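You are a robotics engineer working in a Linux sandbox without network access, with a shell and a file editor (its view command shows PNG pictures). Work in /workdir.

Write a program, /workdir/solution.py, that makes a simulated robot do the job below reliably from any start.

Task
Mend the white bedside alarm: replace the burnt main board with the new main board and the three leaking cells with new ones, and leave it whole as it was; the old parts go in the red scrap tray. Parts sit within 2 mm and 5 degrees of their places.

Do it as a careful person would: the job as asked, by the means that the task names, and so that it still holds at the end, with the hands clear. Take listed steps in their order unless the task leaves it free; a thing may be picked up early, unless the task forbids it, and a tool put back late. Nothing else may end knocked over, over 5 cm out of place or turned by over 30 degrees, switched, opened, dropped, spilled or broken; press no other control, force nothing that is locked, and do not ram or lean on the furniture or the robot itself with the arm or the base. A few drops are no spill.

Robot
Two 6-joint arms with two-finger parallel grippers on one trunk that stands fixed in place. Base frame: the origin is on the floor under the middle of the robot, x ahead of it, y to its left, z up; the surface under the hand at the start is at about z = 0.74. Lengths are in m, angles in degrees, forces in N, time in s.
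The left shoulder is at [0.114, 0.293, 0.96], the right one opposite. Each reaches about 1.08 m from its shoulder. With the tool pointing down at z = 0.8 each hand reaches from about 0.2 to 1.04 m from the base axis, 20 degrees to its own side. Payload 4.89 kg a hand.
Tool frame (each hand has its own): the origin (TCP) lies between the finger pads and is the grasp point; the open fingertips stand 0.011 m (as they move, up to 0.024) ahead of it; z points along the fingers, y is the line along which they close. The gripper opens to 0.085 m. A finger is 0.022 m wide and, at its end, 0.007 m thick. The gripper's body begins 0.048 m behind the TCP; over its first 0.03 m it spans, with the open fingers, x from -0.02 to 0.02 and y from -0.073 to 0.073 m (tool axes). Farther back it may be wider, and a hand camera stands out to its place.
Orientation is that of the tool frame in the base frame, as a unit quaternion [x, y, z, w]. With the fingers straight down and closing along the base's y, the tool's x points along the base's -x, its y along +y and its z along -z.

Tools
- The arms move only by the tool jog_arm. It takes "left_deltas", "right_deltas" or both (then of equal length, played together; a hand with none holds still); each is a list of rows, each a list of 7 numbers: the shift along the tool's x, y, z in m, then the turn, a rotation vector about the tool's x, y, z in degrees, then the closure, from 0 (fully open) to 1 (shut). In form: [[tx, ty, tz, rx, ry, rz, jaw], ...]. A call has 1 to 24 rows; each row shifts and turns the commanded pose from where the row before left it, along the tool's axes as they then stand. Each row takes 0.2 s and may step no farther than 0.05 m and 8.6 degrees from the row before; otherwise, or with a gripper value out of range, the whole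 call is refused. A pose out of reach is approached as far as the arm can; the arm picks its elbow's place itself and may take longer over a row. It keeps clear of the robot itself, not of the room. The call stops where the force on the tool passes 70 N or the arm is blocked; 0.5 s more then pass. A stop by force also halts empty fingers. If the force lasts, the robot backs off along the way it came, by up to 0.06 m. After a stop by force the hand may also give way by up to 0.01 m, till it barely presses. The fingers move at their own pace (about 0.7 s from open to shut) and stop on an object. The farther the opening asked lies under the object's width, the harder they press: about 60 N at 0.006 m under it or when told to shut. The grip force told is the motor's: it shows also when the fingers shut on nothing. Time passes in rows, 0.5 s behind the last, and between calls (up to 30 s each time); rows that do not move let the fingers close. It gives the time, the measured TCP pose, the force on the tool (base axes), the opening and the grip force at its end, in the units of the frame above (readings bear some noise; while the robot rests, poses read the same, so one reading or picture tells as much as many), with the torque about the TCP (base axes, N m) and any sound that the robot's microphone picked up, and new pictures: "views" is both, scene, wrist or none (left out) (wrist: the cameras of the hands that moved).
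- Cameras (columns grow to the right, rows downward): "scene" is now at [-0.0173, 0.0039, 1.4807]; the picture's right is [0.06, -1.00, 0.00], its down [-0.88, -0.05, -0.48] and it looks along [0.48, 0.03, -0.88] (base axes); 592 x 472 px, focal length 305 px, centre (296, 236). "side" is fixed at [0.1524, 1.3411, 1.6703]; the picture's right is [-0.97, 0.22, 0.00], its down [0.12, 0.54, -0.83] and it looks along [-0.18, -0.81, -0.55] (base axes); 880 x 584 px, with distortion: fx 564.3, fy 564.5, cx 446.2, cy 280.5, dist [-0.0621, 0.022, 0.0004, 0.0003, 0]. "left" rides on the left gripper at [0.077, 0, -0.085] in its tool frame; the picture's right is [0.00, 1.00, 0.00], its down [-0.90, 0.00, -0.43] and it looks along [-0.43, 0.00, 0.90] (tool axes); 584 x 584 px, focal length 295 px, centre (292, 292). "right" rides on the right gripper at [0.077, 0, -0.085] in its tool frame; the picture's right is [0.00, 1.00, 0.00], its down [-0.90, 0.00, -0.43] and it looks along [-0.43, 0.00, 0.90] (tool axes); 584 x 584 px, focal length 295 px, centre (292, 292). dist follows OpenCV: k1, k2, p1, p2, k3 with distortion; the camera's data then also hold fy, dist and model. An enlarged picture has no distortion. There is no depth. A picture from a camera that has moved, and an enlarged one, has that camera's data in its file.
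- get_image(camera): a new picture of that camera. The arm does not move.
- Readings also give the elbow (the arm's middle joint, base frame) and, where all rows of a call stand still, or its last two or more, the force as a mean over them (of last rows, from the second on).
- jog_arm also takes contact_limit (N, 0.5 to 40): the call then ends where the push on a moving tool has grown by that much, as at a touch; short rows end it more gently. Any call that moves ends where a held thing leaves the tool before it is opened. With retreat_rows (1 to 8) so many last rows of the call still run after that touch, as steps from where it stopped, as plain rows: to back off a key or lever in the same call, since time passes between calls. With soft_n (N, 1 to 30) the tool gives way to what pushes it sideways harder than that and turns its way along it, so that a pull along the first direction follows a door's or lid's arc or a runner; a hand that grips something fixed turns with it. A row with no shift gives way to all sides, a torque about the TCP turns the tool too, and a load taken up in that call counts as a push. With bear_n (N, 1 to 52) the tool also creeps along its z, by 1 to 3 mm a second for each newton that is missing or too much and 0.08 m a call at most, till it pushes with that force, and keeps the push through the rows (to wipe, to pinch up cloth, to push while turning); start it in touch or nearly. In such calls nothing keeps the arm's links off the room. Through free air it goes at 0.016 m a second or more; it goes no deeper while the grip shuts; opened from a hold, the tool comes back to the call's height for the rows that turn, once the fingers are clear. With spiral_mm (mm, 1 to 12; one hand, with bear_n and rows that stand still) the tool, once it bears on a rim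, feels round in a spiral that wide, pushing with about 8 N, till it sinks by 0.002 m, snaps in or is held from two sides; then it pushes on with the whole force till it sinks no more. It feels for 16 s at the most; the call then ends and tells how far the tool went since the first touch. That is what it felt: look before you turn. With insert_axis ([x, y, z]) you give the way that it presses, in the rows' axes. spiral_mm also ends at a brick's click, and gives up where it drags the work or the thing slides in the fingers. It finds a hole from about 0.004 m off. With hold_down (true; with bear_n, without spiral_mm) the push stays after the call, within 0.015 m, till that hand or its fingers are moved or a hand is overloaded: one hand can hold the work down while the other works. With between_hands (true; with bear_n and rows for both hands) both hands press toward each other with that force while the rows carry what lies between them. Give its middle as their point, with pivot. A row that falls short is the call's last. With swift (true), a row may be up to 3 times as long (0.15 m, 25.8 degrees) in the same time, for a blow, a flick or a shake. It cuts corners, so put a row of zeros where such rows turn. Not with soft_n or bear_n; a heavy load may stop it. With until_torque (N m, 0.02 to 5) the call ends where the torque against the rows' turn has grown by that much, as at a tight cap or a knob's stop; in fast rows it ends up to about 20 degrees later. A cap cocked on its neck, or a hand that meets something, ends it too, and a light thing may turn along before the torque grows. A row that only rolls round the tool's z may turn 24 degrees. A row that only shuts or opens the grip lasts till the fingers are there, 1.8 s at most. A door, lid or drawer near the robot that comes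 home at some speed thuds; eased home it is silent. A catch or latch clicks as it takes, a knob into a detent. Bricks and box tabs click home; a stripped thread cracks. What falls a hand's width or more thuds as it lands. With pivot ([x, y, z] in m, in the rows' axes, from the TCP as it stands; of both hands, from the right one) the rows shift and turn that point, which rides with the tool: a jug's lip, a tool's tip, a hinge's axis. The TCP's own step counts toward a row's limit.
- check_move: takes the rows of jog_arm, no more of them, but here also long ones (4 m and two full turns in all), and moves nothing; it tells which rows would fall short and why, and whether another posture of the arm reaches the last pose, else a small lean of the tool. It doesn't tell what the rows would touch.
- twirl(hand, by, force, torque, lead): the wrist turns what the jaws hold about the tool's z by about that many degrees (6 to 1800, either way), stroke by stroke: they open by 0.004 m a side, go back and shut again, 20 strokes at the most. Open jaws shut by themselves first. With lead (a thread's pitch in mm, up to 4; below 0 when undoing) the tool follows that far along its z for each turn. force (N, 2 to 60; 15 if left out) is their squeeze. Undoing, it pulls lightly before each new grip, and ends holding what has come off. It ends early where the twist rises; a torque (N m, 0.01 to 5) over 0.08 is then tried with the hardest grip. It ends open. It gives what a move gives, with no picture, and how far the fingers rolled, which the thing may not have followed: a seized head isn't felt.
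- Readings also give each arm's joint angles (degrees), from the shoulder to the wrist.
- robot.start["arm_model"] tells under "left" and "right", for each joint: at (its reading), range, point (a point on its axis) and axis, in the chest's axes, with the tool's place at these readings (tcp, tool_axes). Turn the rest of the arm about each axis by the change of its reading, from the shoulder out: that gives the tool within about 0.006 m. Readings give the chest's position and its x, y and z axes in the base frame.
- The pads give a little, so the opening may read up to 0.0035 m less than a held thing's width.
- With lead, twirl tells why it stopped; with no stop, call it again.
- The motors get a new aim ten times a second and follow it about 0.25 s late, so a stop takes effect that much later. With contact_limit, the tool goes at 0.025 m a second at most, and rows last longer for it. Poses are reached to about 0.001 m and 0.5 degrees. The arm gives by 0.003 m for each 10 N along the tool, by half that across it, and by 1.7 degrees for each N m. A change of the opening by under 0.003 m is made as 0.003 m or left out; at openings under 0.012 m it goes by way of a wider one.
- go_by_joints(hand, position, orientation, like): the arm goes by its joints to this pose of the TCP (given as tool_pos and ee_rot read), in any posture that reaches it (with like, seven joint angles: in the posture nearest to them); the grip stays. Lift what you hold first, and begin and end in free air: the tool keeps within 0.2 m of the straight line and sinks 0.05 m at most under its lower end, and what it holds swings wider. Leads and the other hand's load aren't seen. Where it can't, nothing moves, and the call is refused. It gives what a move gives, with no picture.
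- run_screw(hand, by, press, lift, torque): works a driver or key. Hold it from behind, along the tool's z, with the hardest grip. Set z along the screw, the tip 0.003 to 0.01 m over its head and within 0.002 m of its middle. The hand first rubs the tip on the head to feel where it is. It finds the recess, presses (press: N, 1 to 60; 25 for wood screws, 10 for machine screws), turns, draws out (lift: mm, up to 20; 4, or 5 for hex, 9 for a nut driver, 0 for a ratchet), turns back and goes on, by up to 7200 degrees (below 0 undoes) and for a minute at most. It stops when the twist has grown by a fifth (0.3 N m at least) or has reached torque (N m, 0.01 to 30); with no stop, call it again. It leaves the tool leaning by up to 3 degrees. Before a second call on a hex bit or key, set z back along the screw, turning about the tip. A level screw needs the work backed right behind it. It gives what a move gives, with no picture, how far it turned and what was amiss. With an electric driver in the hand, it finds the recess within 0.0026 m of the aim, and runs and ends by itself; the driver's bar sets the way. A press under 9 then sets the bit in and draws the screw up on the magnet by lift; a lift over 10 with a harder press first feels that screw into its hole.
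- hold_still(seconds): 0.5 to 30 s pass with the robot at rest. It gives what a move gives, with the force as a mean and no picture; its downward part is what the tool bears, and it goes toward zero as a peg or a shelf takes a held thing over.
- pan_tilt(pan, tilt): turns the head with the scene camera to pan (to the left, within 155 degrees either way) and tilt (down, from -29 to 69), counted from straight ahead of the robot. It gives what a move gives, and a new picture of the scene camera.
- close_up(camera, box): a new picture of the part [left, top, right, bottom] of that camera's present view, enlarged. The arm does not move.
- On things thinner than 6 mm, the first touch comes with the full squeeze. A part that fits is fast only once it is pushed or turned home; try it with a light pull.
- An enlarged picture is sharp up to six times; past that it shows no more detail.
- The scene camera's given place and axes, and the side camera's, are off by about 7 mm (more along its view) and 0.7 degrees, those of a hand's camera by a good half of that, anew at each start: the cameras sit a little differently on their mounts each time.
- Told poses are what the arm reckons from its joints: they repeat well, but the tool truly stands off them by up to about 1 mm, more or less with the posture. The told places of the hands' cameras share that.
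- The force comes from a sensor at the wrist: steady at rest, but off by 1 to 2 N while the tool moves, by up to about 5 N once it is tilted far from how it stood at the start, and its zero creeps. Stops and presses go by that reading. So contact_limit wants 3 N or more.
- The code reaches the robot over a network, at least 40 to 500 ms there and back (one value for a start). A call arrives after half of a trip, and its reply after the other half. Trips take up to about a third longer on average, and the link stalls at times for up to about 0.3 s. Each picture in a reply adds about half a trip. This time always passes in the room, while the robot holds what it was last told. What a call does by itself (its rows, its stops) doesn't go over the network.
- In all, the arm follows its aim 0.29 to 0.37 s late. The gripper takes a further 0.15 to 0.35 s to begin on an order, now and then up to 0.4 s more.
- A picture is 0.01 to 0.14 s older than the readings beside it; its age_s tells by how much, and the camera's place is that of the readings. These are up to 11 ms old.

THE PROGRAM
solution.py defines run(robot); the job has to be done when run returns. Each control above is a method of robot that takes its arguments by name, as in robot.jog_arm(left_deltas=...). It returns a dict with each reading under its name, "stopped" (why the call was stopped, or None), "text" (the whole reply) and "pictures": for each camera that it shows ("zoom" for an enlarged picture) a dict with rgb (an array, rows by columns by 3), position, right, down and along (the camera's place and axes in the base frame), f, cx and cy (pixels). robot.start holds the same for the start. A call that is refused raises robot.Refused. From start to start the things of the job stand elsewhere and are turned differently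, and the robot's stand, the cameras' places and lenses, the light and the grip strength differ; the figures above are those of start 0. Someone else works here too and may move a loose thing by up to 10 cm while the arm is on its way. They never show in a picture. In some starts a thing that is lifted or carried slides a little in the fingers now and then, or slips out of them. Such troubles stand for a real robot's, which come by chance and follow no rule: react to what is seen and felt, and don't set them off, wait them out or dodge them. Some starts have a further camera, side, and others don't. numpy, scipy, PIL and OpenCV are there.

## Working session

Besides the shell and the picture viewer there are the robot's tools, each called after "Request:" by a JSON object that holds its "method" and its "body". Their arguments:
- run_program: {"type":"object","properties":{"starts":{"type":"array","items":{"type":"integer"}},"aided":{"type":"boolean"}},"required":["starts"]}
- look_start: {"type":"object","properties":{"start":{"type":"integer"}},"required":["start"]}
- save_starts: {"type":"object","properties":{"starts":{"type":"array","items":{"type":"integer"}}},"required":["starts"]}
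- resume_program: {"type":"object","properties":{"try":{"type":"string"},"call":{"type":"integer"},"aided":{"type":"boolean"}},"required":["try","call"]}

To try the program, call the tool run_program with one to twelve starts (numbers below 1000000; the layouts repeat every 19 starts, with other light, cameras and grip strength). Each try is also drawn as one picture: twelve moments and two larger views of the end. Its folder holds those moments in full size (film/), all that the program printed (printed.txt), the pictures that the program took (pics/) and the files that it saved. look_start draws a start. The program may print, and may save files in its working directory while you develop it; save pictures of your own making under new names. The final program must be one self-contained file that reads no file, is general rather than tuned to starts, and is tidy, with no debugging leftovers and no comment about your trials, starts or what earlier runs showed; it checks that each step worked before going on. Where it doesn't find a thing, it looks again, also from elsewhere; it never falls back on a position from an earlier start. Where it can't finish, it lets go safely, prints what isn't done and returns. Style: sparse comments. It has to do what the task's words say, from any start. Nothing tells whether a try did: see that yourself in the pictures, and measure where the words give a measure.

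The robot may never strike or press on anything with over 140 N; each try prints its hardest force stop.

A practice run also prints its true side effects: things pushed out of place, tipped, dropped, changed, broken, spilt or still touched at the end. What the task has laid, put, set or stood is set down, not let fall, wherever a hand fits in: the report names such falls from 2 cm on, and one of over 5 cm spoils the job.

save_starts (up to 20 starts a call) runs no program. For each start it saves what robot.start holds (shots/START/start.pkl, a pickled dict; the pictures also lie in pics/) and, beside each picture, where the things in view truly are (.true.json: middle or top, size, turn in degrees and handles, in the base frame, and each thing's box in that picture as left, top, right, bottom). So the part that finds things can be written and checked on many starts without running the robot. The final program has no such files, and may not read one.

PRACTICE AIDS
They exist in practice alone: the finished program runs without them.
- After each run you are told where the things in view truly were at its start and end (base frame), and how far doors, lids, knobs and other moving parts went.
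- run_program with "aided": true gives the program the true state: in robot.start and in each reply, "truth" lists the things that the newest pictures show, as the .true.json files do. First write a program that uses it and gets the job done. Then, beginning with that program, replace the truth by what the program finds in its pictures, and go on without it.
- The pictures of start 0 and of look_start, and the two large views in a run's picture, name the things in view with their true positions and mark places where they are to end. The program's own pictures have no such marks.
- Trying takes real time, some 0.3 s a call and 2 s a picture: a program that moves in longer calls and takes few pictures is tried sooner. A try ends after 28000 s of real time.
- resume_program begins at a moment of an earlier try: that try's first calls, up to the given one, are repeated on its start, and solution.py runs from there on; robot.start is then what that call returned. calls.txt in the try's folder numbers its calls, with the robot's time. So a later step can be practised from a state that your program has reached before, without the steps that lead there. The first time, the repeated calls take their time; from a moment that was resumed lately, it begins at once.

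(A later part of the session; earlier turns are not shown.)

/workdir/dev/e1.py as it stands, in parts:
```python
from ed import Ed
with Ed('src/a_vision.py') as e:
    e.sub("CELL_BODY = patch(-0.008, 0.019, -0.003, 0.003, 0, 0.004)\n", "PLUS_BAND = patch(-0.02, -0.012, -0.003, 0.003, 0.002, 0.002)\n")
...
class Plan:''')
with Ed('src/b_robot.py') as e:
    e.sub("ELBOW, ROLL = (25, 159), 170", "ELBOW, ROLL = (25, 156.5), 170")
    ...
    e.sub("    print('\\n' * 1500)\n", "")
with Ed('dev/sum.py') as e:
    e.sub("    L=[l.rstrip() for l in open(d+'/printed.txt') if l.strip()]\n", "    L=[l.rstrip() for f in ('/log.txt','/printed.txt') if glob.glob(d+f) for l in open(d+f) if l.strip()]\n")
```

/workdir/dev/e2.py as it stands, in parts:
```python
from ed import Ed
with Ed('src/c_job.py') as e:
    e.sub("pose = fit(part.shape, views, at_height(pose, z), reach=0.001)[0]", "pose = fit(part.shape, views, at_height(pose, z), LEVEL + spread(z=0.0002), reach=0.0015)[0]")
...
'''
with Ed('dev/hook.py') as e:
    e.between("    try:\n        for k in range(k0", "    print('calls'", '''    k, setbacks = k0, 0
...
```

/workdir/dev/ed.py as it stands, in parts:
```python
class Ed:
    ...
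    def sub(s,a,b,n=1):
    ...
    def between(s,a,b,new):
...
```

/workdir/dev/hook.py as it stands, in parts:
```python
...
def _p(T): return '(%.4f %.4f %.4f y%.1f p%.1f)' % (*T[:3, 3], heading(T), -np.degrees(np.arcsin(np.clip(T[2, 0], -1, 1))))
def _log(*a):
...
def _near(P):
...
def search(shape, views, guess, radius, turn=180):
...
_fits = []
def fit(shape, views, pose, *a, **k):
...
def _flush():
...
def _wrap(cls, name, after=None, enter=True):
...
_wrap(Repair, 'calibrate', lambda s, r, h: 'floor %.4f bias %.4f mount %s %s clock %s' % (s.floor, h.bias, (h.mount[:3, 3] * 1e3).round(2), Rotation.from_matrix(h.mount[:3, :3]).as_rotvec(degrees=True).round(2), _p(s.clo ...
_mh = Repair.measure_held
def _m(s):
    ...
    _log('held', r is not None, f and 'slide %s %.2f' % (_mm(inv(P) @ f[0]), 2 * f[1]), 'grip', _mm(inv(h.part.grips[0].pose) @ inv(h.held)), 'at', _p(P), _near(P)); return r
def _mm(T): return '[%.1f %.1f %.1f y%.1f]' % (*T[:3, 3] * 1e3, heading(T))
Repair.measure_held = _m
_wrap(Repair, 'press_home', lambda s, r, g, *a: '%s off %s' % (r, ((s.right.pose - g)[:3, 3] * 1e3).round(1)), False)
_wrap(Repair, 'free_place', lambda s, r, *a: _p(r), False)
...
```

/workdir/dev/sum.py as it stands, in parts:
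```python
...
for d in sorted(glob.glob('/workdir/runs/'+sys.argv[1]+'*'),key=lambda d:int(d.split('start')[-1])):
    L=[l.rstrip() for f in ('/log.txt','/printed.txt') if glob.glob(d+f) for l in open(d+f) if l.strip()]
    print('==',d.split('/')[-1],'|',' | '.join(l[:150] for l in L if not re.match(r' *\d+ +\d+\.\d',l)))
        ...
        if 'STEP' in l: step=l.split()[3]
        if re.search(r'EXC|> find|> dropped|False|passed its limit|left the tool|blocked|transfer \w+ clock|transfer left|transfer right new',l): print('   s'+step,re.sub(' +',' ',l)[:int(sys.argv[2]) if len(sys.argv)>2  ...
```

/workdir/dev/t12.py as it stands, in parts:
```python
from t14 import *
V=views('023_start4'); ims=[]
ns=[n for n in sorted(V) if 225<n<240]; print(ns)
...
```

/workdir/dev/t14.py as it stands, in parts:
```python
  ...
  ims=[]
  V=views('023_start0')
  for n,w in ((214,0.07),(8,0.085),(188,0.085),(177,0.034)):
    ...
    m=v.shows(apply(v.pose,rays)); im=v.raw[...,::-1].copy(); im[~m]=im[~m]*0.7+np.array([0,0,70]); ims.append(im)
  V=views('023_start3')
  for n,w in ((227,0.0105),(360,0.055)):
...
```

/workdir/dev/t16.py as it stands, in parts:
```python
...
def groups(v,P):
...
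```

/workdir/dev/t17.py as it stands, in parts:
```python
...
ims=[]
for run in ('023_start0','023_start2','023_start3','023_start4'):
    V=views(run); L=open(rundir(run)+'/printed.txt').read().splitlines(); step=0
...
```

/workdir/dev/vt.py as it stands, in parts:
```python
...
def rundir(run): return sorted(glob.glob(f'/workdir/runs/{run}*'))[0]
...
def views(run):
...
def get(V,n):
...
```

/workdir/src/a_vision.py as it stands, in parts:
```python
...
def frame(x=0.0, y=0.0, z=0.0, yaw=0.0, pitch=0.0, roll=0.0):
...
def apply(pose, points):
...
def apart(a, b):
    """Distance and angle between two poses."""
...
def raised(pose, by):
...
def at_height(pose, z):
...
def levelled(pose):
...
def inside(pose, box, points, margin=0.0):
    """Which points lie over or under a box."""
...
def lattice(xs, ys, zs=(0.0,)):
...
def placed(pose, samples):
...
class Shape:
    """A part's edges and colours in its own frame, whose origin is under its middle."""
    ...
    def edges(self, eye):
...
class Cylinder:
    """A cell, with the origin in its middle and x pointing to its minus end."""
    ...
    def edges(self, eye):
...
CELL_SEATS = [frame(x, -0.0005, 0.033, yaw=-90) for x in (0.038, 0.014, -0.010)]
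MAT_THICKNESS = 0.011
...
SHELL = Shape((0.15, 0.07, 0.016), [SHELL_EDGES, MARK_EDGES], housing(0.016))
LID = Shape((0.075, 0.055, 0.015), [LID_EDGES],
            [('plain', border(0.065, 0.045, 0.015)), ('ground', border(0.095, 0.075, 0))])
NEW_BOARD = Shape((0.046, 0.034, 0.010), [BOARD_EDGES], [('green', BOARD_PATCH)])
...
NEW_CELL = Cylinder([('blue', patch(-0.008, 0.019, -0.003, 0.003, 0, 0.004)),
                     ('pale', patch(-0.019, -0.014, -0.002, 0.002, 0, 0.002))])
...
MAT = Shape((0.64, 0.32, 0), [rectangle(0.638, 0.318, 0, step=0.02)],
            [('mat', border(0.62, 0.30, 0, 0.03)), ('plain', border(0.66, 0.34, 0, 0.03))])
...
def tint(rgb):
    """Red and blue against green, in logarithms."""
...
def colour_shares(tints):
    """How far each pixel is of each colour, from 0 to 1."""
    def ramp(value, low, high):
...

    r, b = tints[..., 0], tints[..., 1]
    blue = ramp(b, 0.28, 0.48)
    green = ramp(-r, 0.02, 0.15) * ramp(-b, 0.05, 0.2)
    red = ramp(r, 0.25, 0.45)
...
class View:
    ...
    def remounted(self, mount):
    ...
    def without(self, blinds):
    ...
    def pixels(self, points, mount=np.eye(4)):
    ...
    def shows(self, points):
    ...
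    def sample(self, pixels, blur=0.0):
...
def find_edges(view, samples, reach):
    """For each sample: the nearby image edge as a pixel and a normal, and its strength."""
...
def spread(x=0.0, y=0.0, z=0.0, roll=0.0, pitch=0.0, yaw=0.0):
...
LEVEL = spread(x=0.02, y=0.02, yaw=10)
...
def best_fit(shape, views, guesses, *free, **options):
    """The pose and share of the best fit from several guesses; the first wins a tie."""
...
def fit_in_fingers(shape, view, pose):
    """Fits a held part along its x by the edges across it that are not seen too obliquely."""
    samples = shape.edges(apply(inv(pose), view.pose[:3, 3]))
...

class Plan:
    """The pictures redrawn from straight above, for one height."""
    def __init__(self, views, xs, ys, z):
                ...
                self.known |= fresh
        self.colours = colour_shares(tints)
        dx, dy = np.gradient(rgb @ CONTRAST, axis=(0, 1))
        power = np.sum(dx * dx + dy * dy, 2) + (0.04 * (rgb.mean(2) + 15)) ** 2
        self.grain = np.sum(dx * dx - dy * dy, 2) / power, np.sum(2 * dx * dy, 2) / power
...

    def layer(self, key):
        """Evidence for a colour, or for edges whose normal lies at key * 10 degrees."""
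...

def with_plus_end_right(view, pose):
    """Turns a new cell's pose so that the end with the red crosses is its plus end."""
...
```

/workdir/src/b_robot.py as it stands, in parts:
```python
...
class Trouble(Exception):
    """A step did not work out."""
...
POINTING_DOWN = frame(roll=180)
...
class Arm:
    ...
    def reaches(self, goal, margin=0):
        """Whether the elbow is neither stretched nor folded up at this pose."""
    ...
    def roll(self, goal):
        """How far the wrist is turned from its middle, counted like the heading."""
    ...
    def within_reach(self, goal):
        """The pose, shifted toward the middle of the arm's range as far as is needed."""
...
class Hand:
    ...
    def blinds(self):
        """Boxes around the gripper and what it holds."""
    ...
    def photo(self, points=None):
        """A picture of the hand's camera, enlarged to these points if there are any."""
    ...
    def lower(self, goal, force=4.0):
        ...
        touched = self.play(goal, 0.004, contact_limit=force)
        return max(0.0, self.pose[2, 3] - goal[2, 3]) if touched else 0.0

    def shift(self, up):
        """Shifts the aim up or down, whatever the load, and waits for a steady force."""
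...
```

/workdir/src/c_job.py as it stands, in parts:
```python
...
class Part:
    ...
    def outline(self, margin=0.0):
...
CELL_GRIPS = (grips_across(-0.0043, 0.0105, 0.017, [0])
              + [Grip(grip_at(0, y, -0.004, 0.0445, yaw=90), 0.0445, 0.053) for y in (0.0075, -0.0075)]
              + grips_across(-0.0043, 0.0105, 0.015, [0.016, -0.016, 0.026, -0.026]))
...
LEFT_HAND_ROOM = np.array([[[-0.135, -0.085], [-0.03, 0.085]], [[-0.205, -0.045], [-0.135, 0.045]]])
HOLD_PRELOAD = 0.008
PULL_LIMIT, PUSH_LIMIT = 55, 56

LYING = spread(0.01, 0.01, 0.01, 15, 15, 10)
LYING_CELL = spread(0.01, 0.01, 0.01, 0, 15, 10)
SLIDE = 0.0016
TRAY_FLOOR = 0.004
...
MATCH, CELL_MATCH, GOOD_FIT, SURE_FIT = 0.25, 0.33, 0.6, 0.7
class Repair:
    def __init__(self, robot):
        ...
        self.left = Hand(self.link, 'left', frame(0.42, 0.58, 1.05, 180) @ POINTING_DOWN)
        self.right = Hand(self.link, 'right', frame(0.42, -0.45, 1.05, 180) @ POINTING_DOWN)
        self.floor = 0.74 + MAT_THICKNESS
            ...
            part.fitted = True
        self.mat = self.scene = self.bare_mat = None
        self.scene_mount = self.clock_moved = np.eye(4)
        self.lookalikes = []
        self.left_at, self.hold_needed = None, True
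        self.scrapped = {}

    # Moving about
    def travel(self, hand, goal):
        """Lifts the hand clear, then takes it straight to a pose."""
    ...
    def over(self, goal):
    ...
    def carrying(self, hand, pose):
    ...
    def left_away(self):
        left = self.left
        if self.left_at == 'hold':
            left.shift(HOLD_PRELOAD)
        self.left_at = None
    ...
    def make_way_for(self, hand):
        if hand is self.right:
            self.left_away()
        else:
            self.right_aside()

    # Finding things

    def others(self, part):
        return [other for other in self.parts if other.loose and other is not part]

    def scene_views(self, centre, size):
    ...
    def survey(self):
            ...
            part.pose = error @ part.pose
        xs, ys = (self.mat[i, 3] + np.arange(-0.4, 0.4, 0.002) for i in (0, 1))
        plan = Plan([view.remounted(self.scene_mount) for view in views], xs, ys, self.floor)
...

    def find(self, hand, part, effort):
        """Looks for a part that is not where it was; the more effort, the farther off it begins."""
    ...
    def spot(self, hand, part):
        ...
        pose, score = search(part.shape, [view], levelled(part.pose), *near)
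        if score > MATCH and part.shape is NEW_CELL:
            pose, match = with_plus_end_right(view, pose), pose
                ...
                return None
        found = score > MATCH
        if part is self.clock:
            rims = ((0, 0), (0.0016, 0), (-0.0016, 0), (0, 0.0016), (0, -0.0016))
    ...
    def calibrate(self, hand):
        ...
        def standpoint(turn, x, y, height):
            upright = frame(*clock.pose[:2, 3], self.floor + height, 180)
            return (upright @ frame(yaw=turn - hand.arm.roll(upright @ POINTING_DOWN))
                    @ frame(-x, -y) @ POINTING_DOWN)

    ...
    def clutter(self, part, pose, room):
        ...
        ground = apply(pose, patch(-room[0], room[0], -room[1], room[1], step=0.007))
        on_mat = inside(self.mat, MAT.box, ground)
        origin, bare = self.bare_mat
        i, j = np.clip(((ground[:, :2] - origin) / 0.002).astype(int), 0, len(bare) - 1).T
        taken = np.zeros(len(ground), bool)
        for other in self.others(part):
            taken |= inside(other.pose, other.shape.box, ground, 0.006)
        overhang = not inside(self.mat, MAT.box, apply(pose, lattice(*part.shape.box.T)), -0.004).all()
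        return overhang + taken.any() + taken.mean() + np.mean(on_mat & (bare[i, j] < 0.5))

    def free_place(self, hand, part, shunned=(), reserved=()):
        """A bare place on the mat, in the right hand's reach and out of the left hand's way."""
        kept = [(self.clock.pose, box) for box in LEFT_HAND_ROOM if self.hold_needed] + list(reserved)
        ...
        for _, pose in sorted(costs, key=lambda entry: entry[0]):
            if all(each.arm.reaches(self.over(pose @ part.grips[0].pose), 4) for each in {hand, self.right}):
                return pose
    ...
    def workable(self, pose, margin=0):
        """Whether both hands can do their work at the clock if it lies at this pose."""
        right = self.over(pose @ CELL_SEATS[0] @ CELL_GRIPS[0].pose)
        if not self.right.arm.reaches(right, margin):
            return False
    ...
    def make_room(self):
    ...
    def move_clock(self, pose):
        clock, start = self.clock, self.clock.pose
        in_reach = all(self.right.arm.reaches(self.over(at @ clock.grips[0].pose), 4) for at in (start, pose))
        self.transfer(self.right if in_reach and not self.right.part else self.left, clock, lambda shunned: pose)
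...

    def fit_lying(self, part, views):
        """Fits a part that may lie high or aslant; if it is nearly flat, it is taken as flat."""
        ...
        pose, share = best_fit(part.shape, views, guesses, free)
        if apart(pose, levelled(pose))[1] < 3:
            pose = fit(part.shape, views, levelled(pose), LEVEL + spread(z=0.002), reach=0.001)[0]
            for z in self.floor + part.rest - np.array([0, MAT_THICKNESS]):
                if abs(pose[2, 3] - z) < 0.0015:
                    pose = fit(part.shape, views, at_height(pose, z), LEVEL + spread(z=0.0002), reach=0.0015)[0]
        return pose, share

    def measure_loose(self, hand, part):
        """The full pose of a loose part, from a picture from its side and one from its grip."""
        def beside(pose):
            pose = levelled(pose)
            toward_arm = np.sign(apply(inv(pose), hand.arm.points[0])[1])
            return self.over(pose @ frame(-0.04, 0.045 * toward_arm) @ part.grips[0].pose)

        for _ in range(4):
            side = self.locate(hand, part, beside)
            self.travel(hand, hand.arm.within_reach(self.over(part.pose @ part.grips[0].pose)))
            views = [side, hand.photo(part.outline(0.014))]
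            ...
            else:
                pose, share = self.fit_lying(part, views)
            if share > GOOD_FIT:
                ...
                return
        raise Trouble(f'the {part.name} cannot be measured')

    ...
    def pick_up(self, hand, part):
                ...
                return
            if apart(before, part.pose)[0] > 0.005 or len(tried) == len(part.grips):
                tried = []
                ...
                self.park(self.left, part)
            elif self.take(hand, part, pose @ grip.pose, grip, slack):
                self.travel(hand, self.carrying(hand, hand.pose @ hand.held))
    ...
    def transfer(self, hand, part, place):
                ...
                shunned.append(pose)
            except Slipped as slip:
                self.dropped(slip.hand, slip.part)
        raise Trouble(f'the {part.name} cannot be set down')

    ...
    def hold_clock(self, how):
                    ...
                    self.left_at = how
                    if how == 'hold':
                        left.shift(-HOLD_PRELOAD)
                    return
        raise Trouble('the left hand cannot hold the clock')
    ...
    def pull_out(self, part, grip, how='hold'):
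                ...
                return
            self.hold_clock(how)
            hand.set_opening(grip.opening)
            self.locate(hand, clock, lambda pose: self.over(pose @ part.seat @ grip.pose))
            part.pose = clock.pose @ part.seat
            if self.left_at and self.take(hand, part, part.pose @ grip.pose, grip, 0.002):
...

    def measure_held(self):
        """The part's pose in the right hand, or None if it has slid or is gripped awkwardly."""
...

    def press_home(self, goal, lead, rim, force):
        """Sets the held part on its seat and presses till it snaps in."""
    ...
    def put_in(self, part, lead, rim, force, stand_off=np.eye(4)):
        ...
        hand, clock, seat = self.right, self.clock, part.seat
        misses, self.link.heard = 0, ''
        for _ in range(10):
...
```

View /workdir/pics/a.png

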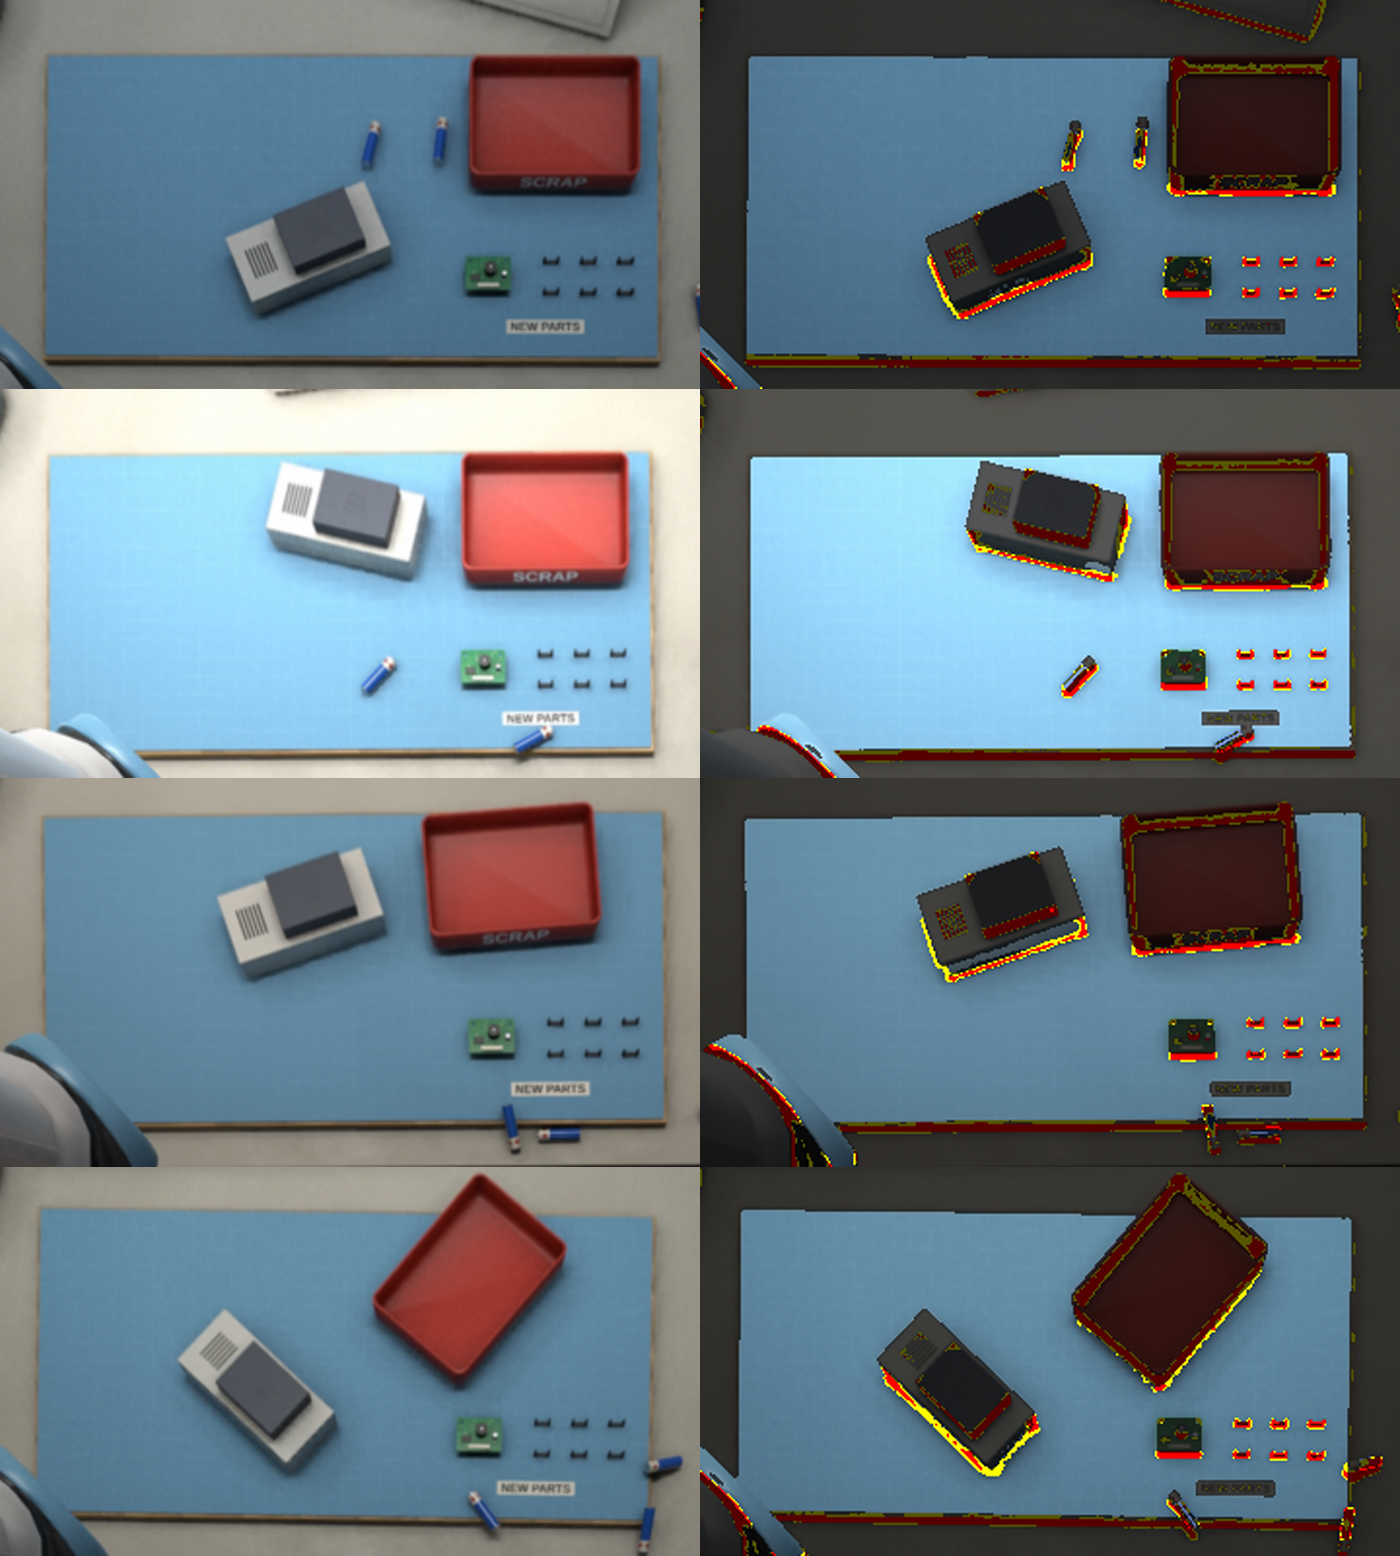

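```bash
cd /workdir && sed -n '/STEP 7/,/STEP 8/p' runs/025_start12/log.txt | cut -c1-190 | grep -v "spot\|search\|TOUCH" | tail -n +5 | head -22; echo; sed -n '/STEP 3/,/STEP 5/p' runs/025_start7/log.txt | cut -c1-150 | grep -v "spot\|search\|TOUCH\|settle" | head -22; echo; awk '$1>=126 && $1<=140' runs/025_start12/log.txt | cut -c1-150
```

```text
 178  410.9     fit NEW_BOARD (0.3437 -0.0551 0.7589 y-91.5 p0.0) 1.00/1.00 ~ new main board [0.344, -0.054, 0.764] -91.0 0
 178  410.9    = measure_loose (0.3437 -0.0551 0.7589 y-91.5 p-0.0)
 179  415.8    = lower gap 0.0 side [0. 0.] right (0.3437 -0.0551 0.7797 y-91.3 p-0.0) F[-0.6, 0.5, 0.1] w0.0428
 179  415.8    = settle off [ 0.   0.  -0.3] 0.20
 180  417.5    = squeeze True right (0.3437 -0.0551 0.7799 y-91.3 p-0.1) F[-0.6, 0.5, 0.2] w0.0340
 182  419.3   held True slide [-0.3 0.0 0.0 y0.0] 1.00 grip [-0.0 -0.0 0.1 y-0.2] at (0.3432 -0.0553 0.7865 y-91.5 p0.1) ~ new main board [0.344, -0.054, 0.792] -91.0 1
 184  422.5    fit CASE (0.3912 0.1690 0.7501 y-138.5 p-0.0) 0.95/0.19 ~ clock front case [0.392, 0.169, 0.759] -138.0 0
 185  422.5   held True slide [-0.5 0.0 0.0 y0.0] 1.00 grip [-0.0 -0.0 0.1 y-0.2] at (0.4057 0.1827 0.7853 y-138.3 p0.0) ~ new main board [0.406, 0.183, 0.791] -138.0 1
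 186  426.2    = settle off [ 0.5 -0.6  0.4] 0.29
 187  427.6    = lower gap 5.4 side [-0.3 -0.1] right (0.4078 0.1828 0.7875 y-138.1 p-0.0) F[-1.0, 0.7, -0.1] w0.0340
 187  427.6   = press_home False off [ 0.2 -0.7  5.4]
 188  427.6   held True slide [-0.3 0.0 0.0 y0.0] 1.00 grip [-0.0 -0.0 0.1 y-0.2] at (0.4078 0.1828 0.7665 y-138.3 p0.0) ~ new main board [0.408, 0.184, 0.772] -138.0 1
 190  429.9    fit CASE (0.3907 0.1691 0.7501 y-138.5 p-0.0) 0.99/0.73 ~ clock front case [0.392, 0.169, 0.759] -138.0 0
 191  429.9   held True slide [0.2 0.0 0.0 y-0.0] 1.00 grip [-0.0 -0.0 0.1 y-0.2] at (0.4081 0.1829 0.7866 y-138.3 p-0.2) ~ new main board [0.408, 0.184, 0.792] -138.0 1
 192  433.8    = settle off [-0.1 -0.1  0.2] 0.33
 193  435.5    = lower gap 2.0 side [0.1 0.2] right (0.4076 0.1842 0.7841 y-138.5 p-0.0) F[-0.9, -0.2, 1.1] w0.0340
 194  437.2    = shift -3.0 z0.7838 F[-1.4, -1.5, 6.3]
 195  438.7    = shift -3.0 z0.7835 F[-2.5, -2.9, 12.7]
 196  440.2     ! ['heard: snap'] 
 196  440.2    = shift -3.0 z0.7826 F[-4.3, -3.4, 17.5]
 197  441.8    = shift 7.2 z0.7829 F[-1.4, -0.4, 2.8]
 198  443.4    = shift 1.1 z0.7831 F[-0.8, 0.0, 0.6]

  86  210.4  STEP 3 scrap old cell 2
  86  210.4  > pull_out old cell 2
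  86  210.4   > hold_clock hold
  89  217.0    fit OPEN_BAY (0.4629 0.1726 0.7508 y-71.0 p-0.0) 1.00/0.77 ~ clock front case [0.465, 0.172, 0.759] -71.0 0
  90  222.5   = lower gap 0.0 side [-1. -0.] right (0.4672 0.1558 0.8038 y-161.1 p0.1) F[0.4, 0.5, 0.7] w0.0164
  92  225.8   = squeeze True right (0.4686 0.1554 0.8035 y-161.1 p-0.4) F[0.4, -2.7, 0.4] w0.0105
  93  228.5   ! ['heard: pop'] 
  93  228.5  > transfer right old cell 2
  97  240.0   = lower gap 12.4 side [-0.3 -0.3] right (0.4935 -0.0058 0.7805 y5.0 p-0.7) F[0.0, 0.2, 0.9] w0.0105
 100  245.0  STEP 4 scrap old cell 3
 100  245.0  > pull_out old cell 3
 100  245.0   > hold_clock hold
 103  251.7    fit OPEN_BAY (0.4634 0.1745 0.7508 y-70.0 p-0.0) 0.69/0.37 ~ clock front case [0.464, 0.172, 0.764] -71.0 4
 103  251.7   > find right clock 0
 106  255.1    fit OPEN_BAY (0.4634 0.1748 0.7508 y-69.9 p-0.0) 0.68/0.63 ~ clock front case [0.464, 0.172, 0.764] -71.0 4
 106  255.1   > find right clock 1
 107  257.8    = shift 8.0 z0.7793 F[-1.1, 0.8, 0.7]
 114  272.2    fit OPEN_BAY (0.4627 0.1738 0.7508 y-71.0 p-0.0) 0.99/0.99 ~ clock front case [0.464, 0.174, 0.759] -71.0 0
 115  277.0   > hold_clock hold
 117  282.8     fit OPEN_BAY (0.4635 0.1733 0.7508 y-70.9 p-0.0) 0.87/0.52 ~ clock front case [0.464, 0.174, 0.759] -71.0 0
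 119  289.4    = lower gap 0.0 side [ 0.1 -0.2] left (0.4416 0.2367 0.7737 y-70.5 p-60.2) F[-1.4, 0.2, 2.2] w0.0850
 121  292.4    = squeeze True left (0.4418 0.2367 0.7718 y-70.2 p-60.2) F[-1.6, 0.2, 2.5] w0.0698

 126  295.5    = settle off [ 1.4 -0.5 -0.4] 0.30
 127  297.2    = squeeze True left (0.4499 0.2355 0.7705 y47.1 p24.0) F[0.1, 0.0, -0.8] w0.0700
 130  302.7    search OPEN_BAY r 0.015 (0.3870 0.1705 0.7501 y-134.7 p0.0) 0.45
 130  302.7    fit OPEN_BAY (0.3874 0.1701 0.7501 y-134.1 p-0.0) 1.00/0.60 ~ clock front case [0.388, 0.169, 0.759] -134.0 0
 130  302.7   = spot right clock True
 131  308.0   = lower gap 0.0 side [-1.4  0. ] right (0.4258 0.2113 0.7862 y-133.5 p26.8) F[-0.3, 1.3, -0.1] w0.0848
 132  309.5   = settle off [-0.1  0.1  0.2] 0.23
 133  311.2   = squeeze True right (0.4270 0.2115 0.7864 y-134.3 p27.1) F[-1.1, 0.3, 1.0] w0.0700
 134  313.8   ! ['heard: pop'] stopped in row 9 (left hand): the held thing left the tool
 138  324.3  > transfer right back shell
 138  324.3   = free_place (0.3575 0.3131 0.7501 y-134.1 p0.0)
```

```bash
cd /workdir && for r in 025_start7 025_start8 025_start12 025_start17; do echo $r; awk '/STEP 7/{exit} 1' runs/$r/log.txt | grep "STEP\|shift\|pop\|fit OPEN_BAY\|fit CASE" | sed 's/.*fit \(OPEN_BAY\|CASE\).* \([0-9]*\)$/tilt\2/; s/^ *[0-9]* *[0-9.]* *//; s/STEP \([0-9]*\).*/\n S\1/; s/= shift //; s/.*heard: pop.*/POP/' | tr '\n' '|' | cut -c1-900; echo; done
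```

```text
025_start7
| S0|| S1|-8.0 z0.7721 F[-2.2, 0.3, 32.4]|POP|8.0 z0.7723 F[1.1, -0.4, 2.7]|| S2|tilt0|-8.0 z0.7716 F[-2.6, 0.8, 33.3]|tilt0|POP|| S3|tilt0|POP|| S4|tilt4|tilt4|8.0 z0.7793 F[-1.1, 0.8, 0.7]|tilt0|tilt0|-8.0 z0.7714 F[-3.3, 0.4, 33.1]|tilt0|POP|| S5|8.0 z0.7780 F[-1.5, 0.3, 0.7]|tilt0|tilt0|POP|| S6|tilt0|-8.0 z0.7721 F[-4.6, 5.5, 31.2]|tilt0|POP|

025_start8
| S0|| S1|-8.0 z0.7718 F[-0.2, -2.6, 32.2]|POP|8.0 z0.7715 F[3.1, -2.9, -0.3]|| S2|tilt0|-8.0 z0.7712 F[-0.9, -3.6, 31.9]|tilt0|POP|| S3|tilt0|POP|| S4|tilt0|POP|| S5|8.0 z0.7780 F[1.1, -2.3, -1.4]|tilt0|tilt0|POP|| S6|tilt0|-8.0 z0.7710 F[-2.8, 0.3, 34.3]|tilt0|POP|

025_start12
| S0|| S1|-8.0 z0.7714 F[-4.2, -2.6, 29.9]|POP|8.0 z0.7720 F[0.1, -0.4, 0.1]|| S2|tilt0|-8.0 z0.7709 F[-4.7, -2.4, 29.8]|tilt0|POP|| S3|tilt0|POP|| S4|tilt0|POP|| S5|8.0 z0.7787 F[-1.0, -1.2, -3.3]|tilt0|tilt0|POP|| S6|tilt0|-8.0 z0.7715 F[-2.5, -3.3, 29.4]|tilt0|POP|

025_start17
| S0|| S1|-8.0 z0.7711 F[-2.4, 0.1, 30.0]|POP|8.0 z0.7713 F[0.4, 3.3, 2.3]|| S2|tilt0|-8.0 z0.7715 F[-5.7, -0.4, 31.7]|tilt0|POP|| S3|tilt0|POP|| S4|tilt0|POP|| S5|8.0 z0.7796 F[-0.4, 2.1, -0.4]|tilt0|tilt0|tilt0|tilt0|POP|4.0 z0.8082 F[-1.1, -0.8, 0.5]|| S6|tilt0|-8.0 z0.7720 F[-4.6, -0.1, 27.0]|tilt0|POP|
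```

```bash
cd /workdir/dev && cat > e3.py <<'E'
from ed import Ed
with Ed('src/a_vision.py') as e:
    e.sub("    blue = ramp(b, 0.28, 0.48)\n", "    blue = ramp(b, 0.28, 0.48) * ramp(-r, -0.2, 0)\n")
    e.between('''    """Fits a held part along its x''', "class Plan:", '''    """Fits a held part's height in the fingers; gives how far it has sunk and the share found."""
    samples = shape.edges(apply(inv(pose), view.pose[:3, 3]))
    samples = samples[view.shows(apply(pose, samples[:, :3]))]
    shown = Shape((0, 0, 0), [samples], ())
    fits = [fit(shown, [view], raised(pose, z), spread(z=0.005), reach=0.0012) for z in np.arange(-4, 2) * 0.002]
    best, share, _ = max(fits, key=lambda f: np.sqrt(find_edges(view, placed(f[0], samples), 0.0002)[2]).sum())
    return pose[2, 3] - best[2, 3], share


''')
    e.sub('''        self.colours = colour_shares(tints)
''','''        self.colours = colour_shares(tints)
        self.grey = rgb.mean(2).astype(np.uint8)
''')
    e.sub('''    def layer(self, key):''','''    def obstacles(self):
        """Where the mat is covered, or darker than around, with a margin of two cells."""
        dark = self.grey + 8.0 < 0.75 * (cv2.medianBlur(self.grey, 15) + 8.0)
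        return cv2.dilate((dark | (self.layer('mat') < 0.5)).astype(np.uint8), np.ones((5, 5))) > 0

    def layer(self, key):''')
    e.s = e.s[:e.s.index("def with_plus_end_right")] + '''def shows_plus_signs(views, pose):
    """Whether a new cell at this pose has its red crosses on a white band at its plus end."""
    band = np.array([[x, Cylinder.RADIUS * np.sin(a), Cylinder.RADIUS * np.cos(a)]
                     for x in np.linspace(-0.0195, -0.012, 12) for a in np.linspace(-0.8, 0.8, 14)])
    tints = np.vstack([tint(view.sample(view.pixels(apply(pose, band))[0][None])[0]) - view.cast
                       for view in views])
    redness = tints[:, 0] - np.maximum(tints[:, 1], 0)
    return np.percentile(redness, 95) > 0.25 > np.percentile(redness, 25)
'''
with Ed('src/b_robot.py') as e:
    e.sub('''        return max(0.0, self.pose[2, 3] - goal[2, 3]) if touched else 0.0
''','''        gap = self.pose[2, 3] - goal[2, 3]
        return max(0.0, gap) if touched or gap > 0.003 else 0.0
''')
with Ed('src/c_job.py') as e:
    e.sub("frame(0.42, -0.45, 1.05, 180)", "frame(0.42, -0.52, 1.05, 180)")
    e.sub("SLIDE = 0.0016", "SLIDE = 0.0022")
    e.sub("HOLD_PRELOAD = 0.008\n", "HOLD_PRELOAD, PRELOADED = 0.008, 15\n")
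    e.sub("        if self.left_at == 'hold':\n            left.shift(HOLD_PRELOAD)", "        if self.left_at == 'hold' and left.push > PRELOADED:\n            left.shift(HOLD_PRELOAD)")
    e.sub('''                    if how == 'hold':
                        left.shift(-HOLD_PRELOAD)
''','')
    e.sub('''            self.hold_clock(how)
''','''            self.hold_clock(how)
            if how == 'hold' and self.left.push < PRELOADED:
                self.left.shift(-HOLD_PRELOAD)
''')
    e.sub('''            self.left_away()
        else:
            self.right_aside()
''','''            self.left_away()
        elif self.right.part:
            self.right_aside()
        else:
            self.travel(self.right, self.right.rest)

    def can_grip(self, hand, pose, margin=0):
        return hand.arm.reaches(pose, margin) and hand.arm.reaches(self.over(pose), margin)
''')
    e.sub("self.mat = self.scene = self.bare_mat = None", "self.mat = self.scene = self.obstacles = None")
    e.between("        xs, ys = (self.mat[i, 3] + np.arange", "    def find(", '''        self.map_obstacles([view.remounted(self.scene_mount) for view in views])
        self.make_way_for(self.left)
        self.calibrate(self.left)
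        self.left_away()

    def map_obstacles(self, views):
        """Notes where something other than the clock, the tray and the cells stands on the mat."""
        xs, ys = (self.mat[i, 3] + np.arange(-0.4, 0.4, 0.002) for i in (0, 1))
        points = np.dstack([*np.meshgrid(xs, ys, indexing='ij'), np.full((len(xs), len(ys)), self.floor)])
        covered = Plan(views, xs, ys, self.floor).obstacles() & inside(self.mat, MAT.box, points, -0.02)
        known = [(part.pose, part.shape.box + np.array([[-1], [1]]) * [0.02, 0.02, 0.003])
                 for part in (self.clock, self.tray, *self.new_cells)]
        covered &= np.any([view.without(known).shows(points) for view in views], 0)
        self.obstacles = points[::2, ::2][covered[::2, ::2]]

''')
    e.between("        if score > MATCH and part.shape is NEW_CELL:", "        found = score > MATCH\n", "")
    e.sub('''            return (upright @ frame(yaw=turn - hand.arm.roll(upright @ POINTING_DOWN))
                    @ frame(-x, -y) @ POINTING_DOWN)''','''            upright = upright @ frame(yaw=turn - hand.arm.roll(upright @ POINTING_DOWN))
            return hand.arm.within_reach(upright @ frame(-x, -y) @ POINTING_DOWN)''')
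    e.between("        on_mat = inside(self.mat, MAT.box, ground)", "    def free_place(", '''        taken = np.zeros(len(ground), bool)
        for other in self.others(part):
            taken |= inside(other.pose, other.shape.box, ground, 0.006)
        covered = inside(pose, np.array([[-1], [1]]) * room, self.obstacles).sum()
        overhang = not inside(self.mat, MAT.box, apply(pose, lattice(*part.shape.box.T)), -0.004).all()
        return overhang + taken.any() + taken.mean() + min(covered / 6, 1) + covered / 500

''')
    e.sub("if all(each.arm.reaches(self.over(pose @ part.grips[0].pose), 4) for each in {hand, self.right}):", "if all(self.can_grip(each, pose @ part.grips[0].pose, 4) for each in {hand, self.right}):")
    e.sub('''        right = self.over(pose @ CELL_SEATS[0] @ CELL_GRIPS[0].pose)
        if not self.right.arm.reaches(right, margin):''','''        if not all(self.can_grip(self.right, pose @ seat @ CELL_GRIPS[0].pose, margin) for seat in CELL_SEATS[::2]):''')
    e.sub("in_reach = all(self.right.arm.reaches(self.over(at @ clock.grips[0].pose), 4) for at in (start, pose))", "in_reach = all(self.can_grip(self.right, at @ clock.grips[0].pose, 4) for at in (start, pose))")
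    e.between("    def fit_lying(", "        if apart(pose, levelled(pose))[1] < 3:", '''    def fit_lying(self, shape, guess, views):
        """Fits a part that may lie high or aslant; if it is nearly flat, it is taken as flat."""
        sight = guess[:3, 3] - views[0].pose[:3, 3]
        free = LYING_CELL if isinstance(shape, Cylinder) else LYING
        guesses = [frame(*sight * rise / sight[2]) @ guess @ frame(pitch=pitch)
                   for rise in (0, -0.006, 0.006, -0.012, 0.012) for pitch in (0, -22, 22)]
        pose, share = best_fit(shape, views, guesses, free)
''')
    e.between("        if apart(pose, levelled(pose))[1] < 3:", "    def measure_loose(", '''        if apart(pose, levelled(pose))[1] < 3:
            pose = fit(shape, views, levelled(pose), LEVEL + spread(z=0.002), reach=0.001)[0]
            for z in self.floor - shape.box[0, 2] - np.array([0, MAT_THICKNESS]):
                if abs(pose[2, 3] - z) < 0.0015:
                    pose = fit(shape, views, at_height(pose, z), LEVEL + spread(z=0.0002), reach=0.0015)[0]
        return pose, share

''')
    e.between("                pose, share = self.fit_lying(part, views)", "        raise Trouble(f'the {part.name} cannot be measured')", '''                pose, share = self.fit_lying(part.shape, part.pose, views)
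            if part.shape is NEW_CELL and not shows_plus_signs(views, pose):
                turned = part.pose @ frame(Cylinder.MINUS + Cylinder.BAND, yaw=180)
                pose, share = self.fit_lying(part.shape, turned, views)
                if not shows_plus_signs(views, pose):
                    share = 0
            if share > GOOD_FIT:
                part.pose = pose
                return
            if attempt % 2:
                self.lookalikes.append((part.pose, 1.1 * part.shape.box))
''')
    e.sub('''        for _ in range(4):
            side = self.locate(hand, part, beside)
''','''        self.lookalikes = []
        for attempt in range(6):
            side = self.locate(hand, part, partial(beside, aside=0.045 - 0.02 * (attempt % 2)))
''')
    e.sub("        def beside(pose):", "        def beside(pose, aside):")
    e.sub("frame(-0.04, 0.045 * toward_arm)", "frame(-0.04, aside * toward_arm)")
    e.between("            if apart(before, part.pose)[0] > 0.005 or", "            elif self.take(", '''            pose, slack, grips = part.pose, 0.0025, part.grips
            if isinstance(part.shape, Cylinder):
                slope = abs(pose[2, 0])
                pose, slack = levelled(pose), slack + 0.008 * slope
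                grips = [grip for grip in grips if slope < 0.12 or grip.width < 0.02]
            if apart(before, part.pose)[0] > 0.005 or all(grip in tried for grip in grips):
                tried = []
            grip = min((g for g in grips if g not in tried), key=lambda g: self.crowded(part, g))
            tried.append(grip)
            if hand is self.right and not self.can_grip(hand, pose @ grip.pose, -1):
                self.park(self.left, part)
''')
    e.between("    def measure_held(", "    def press_home", '''    def held_squarely(self):
        """Whether the right hand has its part the way that it is put in."""
        hand, part = self.right, self.right.part
        distance, angle = apart(inv(hand.held), part.grips[0].pose)
        return distance < (0.003 if part.shape is NEW_CELL else 0.035) and angle < 7

    def has_slid(self):
        hand, part = self.right, self.right.part
        part.pose = hand.pose @ hand.held
        view = hand.photo(part.outline(0.008))
        view.blinds.pop()
        sunk, share = fit_in_fingers(part.shape, view, part.pose)
        return abs(sunk) > SLIDE or share < 0.5

''')
    e.between("        misses, self.link.heard = 0, ''", "            except Slipped as slip:\n                self.dropped(slip.hand, slip.part)\n                if 'snap'", '''        misses, slides, self.link.heard = 0, 0, ''
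        for _ in range(10):
            if part.fitted:
                return
            try:
                if hand.part is not part:
                    self.pick_up(hand, part)
                self.make_way_for(hand)
                if not self.held_squarely():
                    self.park(hand, part)
                    continue
                self.locate(hand, clock, lambda pose: self.carrying(hand, pose @ stand_off @ seat))
                if not self.workable(clock.pose, -2):
                    self.make_room()
                    continue
                self.travel(hand, self.carrying(hand, clock.pose @ seat))
                if slides < 2 and self.has_slid():
                    slides += 1
                    self.park(hand, part)
                    continue
                goal = clock.pose @ seat @ inv(hand.held)
                part.fitted = self.press_home(goal, lead, rim, min(PUSH_LIMIT, force + 6 * misses))
                misses += 1
                if part.fitted:
                    self.let_go(hand)
                elif misses % 2 == 0:
                    self.park(hand, part)
''')
with Ed('dev/hook.py') as e:
    e.between("_mh = Repair.measure_held", "def _mm(", '''_fif = fit_in_fingers
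def fit_in_fingers(shape, view, pose):
    _flush(); r = _fif(shape, view, pose); _fits.clear(); _log('held sunk %.1f %.2f' % (r[0] * 1e3, r[1]), 'at', _p(pose), _near(pose)); return r
_wrap(Repair, 'has_slid', lambda s, r: 'SLID' if r else 'no', False)
_wrap(Repair, 'held_squarely', lambda s, r: '%s %s' % (r, _mm(inv(s.right.part.grips[0].pose) @ inv(s.right.held))), False)
''')
    e.sub("Repair.measure_held = _m\n", "")
with Ed('dev/sum.py') as e:
    e.sub("EXC|> find", "EXC|SLID|> find")
E
python3 e3.py && cat > t18.py <<'E'
from t14 import *
import re
SH={'cell':NEW_CELL,'shell':SHELL,'lid':LID,'main':NEW_BOARD}; W={'cell':.0105,'shell':.07,'lid':.055,'main':.034}
for run in ('023_start0','023_start2','023_start3','023_start4','025_start17','025_start8','025_start12'):
    V=views(run); L=open(rundir(run)+('/printed.txt' if run<'025' else '/log.txt')).read().splitlines(); step=0; out=[]; pol=[]
    for l in L:
        if 'STEP' in l: step=int(l.split()[3])
        if ' held ' in l and 'slide' in l:
            n=int(l.split()[0]); k={7:'main',8:'shell',12:'lid'}.get(step,'cell'); v=get(V,n); H=V[n]['hand']; v.blinds=blinds(H,W[k]); P=H@V[n]['held']
            r=[]
            for off in (0,0.004):
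                z,sh=fit_in_fingers(SH[k],v,raised(P,off)); r.append('%.1f/%.2f'%((z-off)*1e3,sh))
            out.append(k[0]+' '+' '.join(r))
        m=re.search(r'^ *(\d+) .* fit NEW_CELL \((\S+) (\S+) (\S+) y(\S+) p(\S+)\)',l)
        if m:
            n=int(m[1]); P=frame(*map(float,m.groups()[1:])); ks=sorted(V); vs=[get(V,q) for q in (ks[ks.index(n)-1],n)]
            pol.append('%d%d%d'%(shows_plus_signs(vs,P),shows_plus_signs(vs,P@frame(0.011,yaw=180)),shows_plus_signs(vs,P@frame(0,yaw=180))))
    print(run,' | '.join(out),*pol)
E
python3 t18.py
```

```text
023_start0 m -0.3/1.00 -0.3/1.00 | m 0.3/1.00 0.3/1.00 | s -0.3/1.00 -0.3/1.00 | s -0.8/0.87 -0.8/0.87
023_start2 m -0.1/1.00 -0.1/1.00 | m 0.3/1.00 0.3/1.00 | s -0.7/0.73 -0.7/0.73 | s -0.9/0.73 -0.9/0.73 | c -0.3/1.00 -0.3/1.00 | c -0.4/1.00 -0.4/1.00 | c -0.5/1.00 -0.5/1.00 | c -0.3/1.00 -0.3/1.00 | c -0.2/1.00 -0.2/1.00 | c -0.4/0.93 -0.4/0.93 | c -0.6/1.00 -0.6/1.00 | c 0.0/1.00 0.0/1.00 | c -0.1/0.88 -0.1/0.94 100 100 100 100 100
023_start3 m -0.3/1.00 -0.3/1.00 | m -0.1/1.00 -0.1/1.00 | s 0.4/0.86 0.4/0.86 | s 0.3/0.86 0.3/0.86 | c -0.1/0.97 -0.1/0.97 | c 0.2/1.00 0.2/1.00 | c -0.6/1.00 -0.6/1.00 | c 0.1/1.00 0.1/1.00 | c -0.2/1.00 -0.2/1.00 | c -0.3/0.93 -0.3/0.93 | c -0.3/1.00 -0.3/1.00 | c -0.4/1.00 -0.4/1.00 | l -0.0/1.00 -0.0/1.00 | l -0.3/0.92 -0.3/0.92 100 100 100 100 100 100 100 100
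023_start4 m -0.4/1.00 -0.4/1.00 | m -0.3/1.00 -0.3/1.00 | s -0.3/0.82 -0.3/0.82 | s -0.1/0.88 -0.1/0.88 | s -0.8/0.87 -0.8/0.87
025_start17 m 0.9/1.00 0.9/1.00 | m 0.9/1.00 0.9/1.00 | s -0.6/0.82 -0.6/0.84 | s 2.7/0.80 4.2/0.89 | s 2.9/0.78 2.9/0.76 | s 2.8/0.80 4.4/0.84 | s 0.2/0.84 0.2/0.94 | s -0.0/0.78 0.0/0.89 | c 0.2/0.97 0.2/0.97 | c 0.2/0.83 0.2/0.83 | c -0.3/0.93 -0.3/0.93 | c -0.2/1.00 -0.2/1.00 | c -0.4/0.93 -0.4/0.93 | c 0.0/0.71 0.0/0.71 | l 0.2/0.82 0.2/0.82 | l 0.2/1.00 0.2/1.00 100 100 100
025_start8 m -0.3/1.00 -0.3/1.00
025_start12 m -0.4/0.84 -0.4/0.84 | m -0.7/0.93 -0.7/0.91 | m -0.4/1.00 -0.4/1.00 | m 0.4/1.00 0.4/1.00 | s -0.2/0.78 -0.2/0.75 | s -0.1/0.91 -0.2/0.88 | c -0.4/1.00 -0.4/1.00 | c -0.7/1.00 -0.7/1.00 | c -0.7/1.00 -0.7/1.00 | c -1.0/1.00 -1.0/1.00 100 100 100 100 100 100 100 100
```

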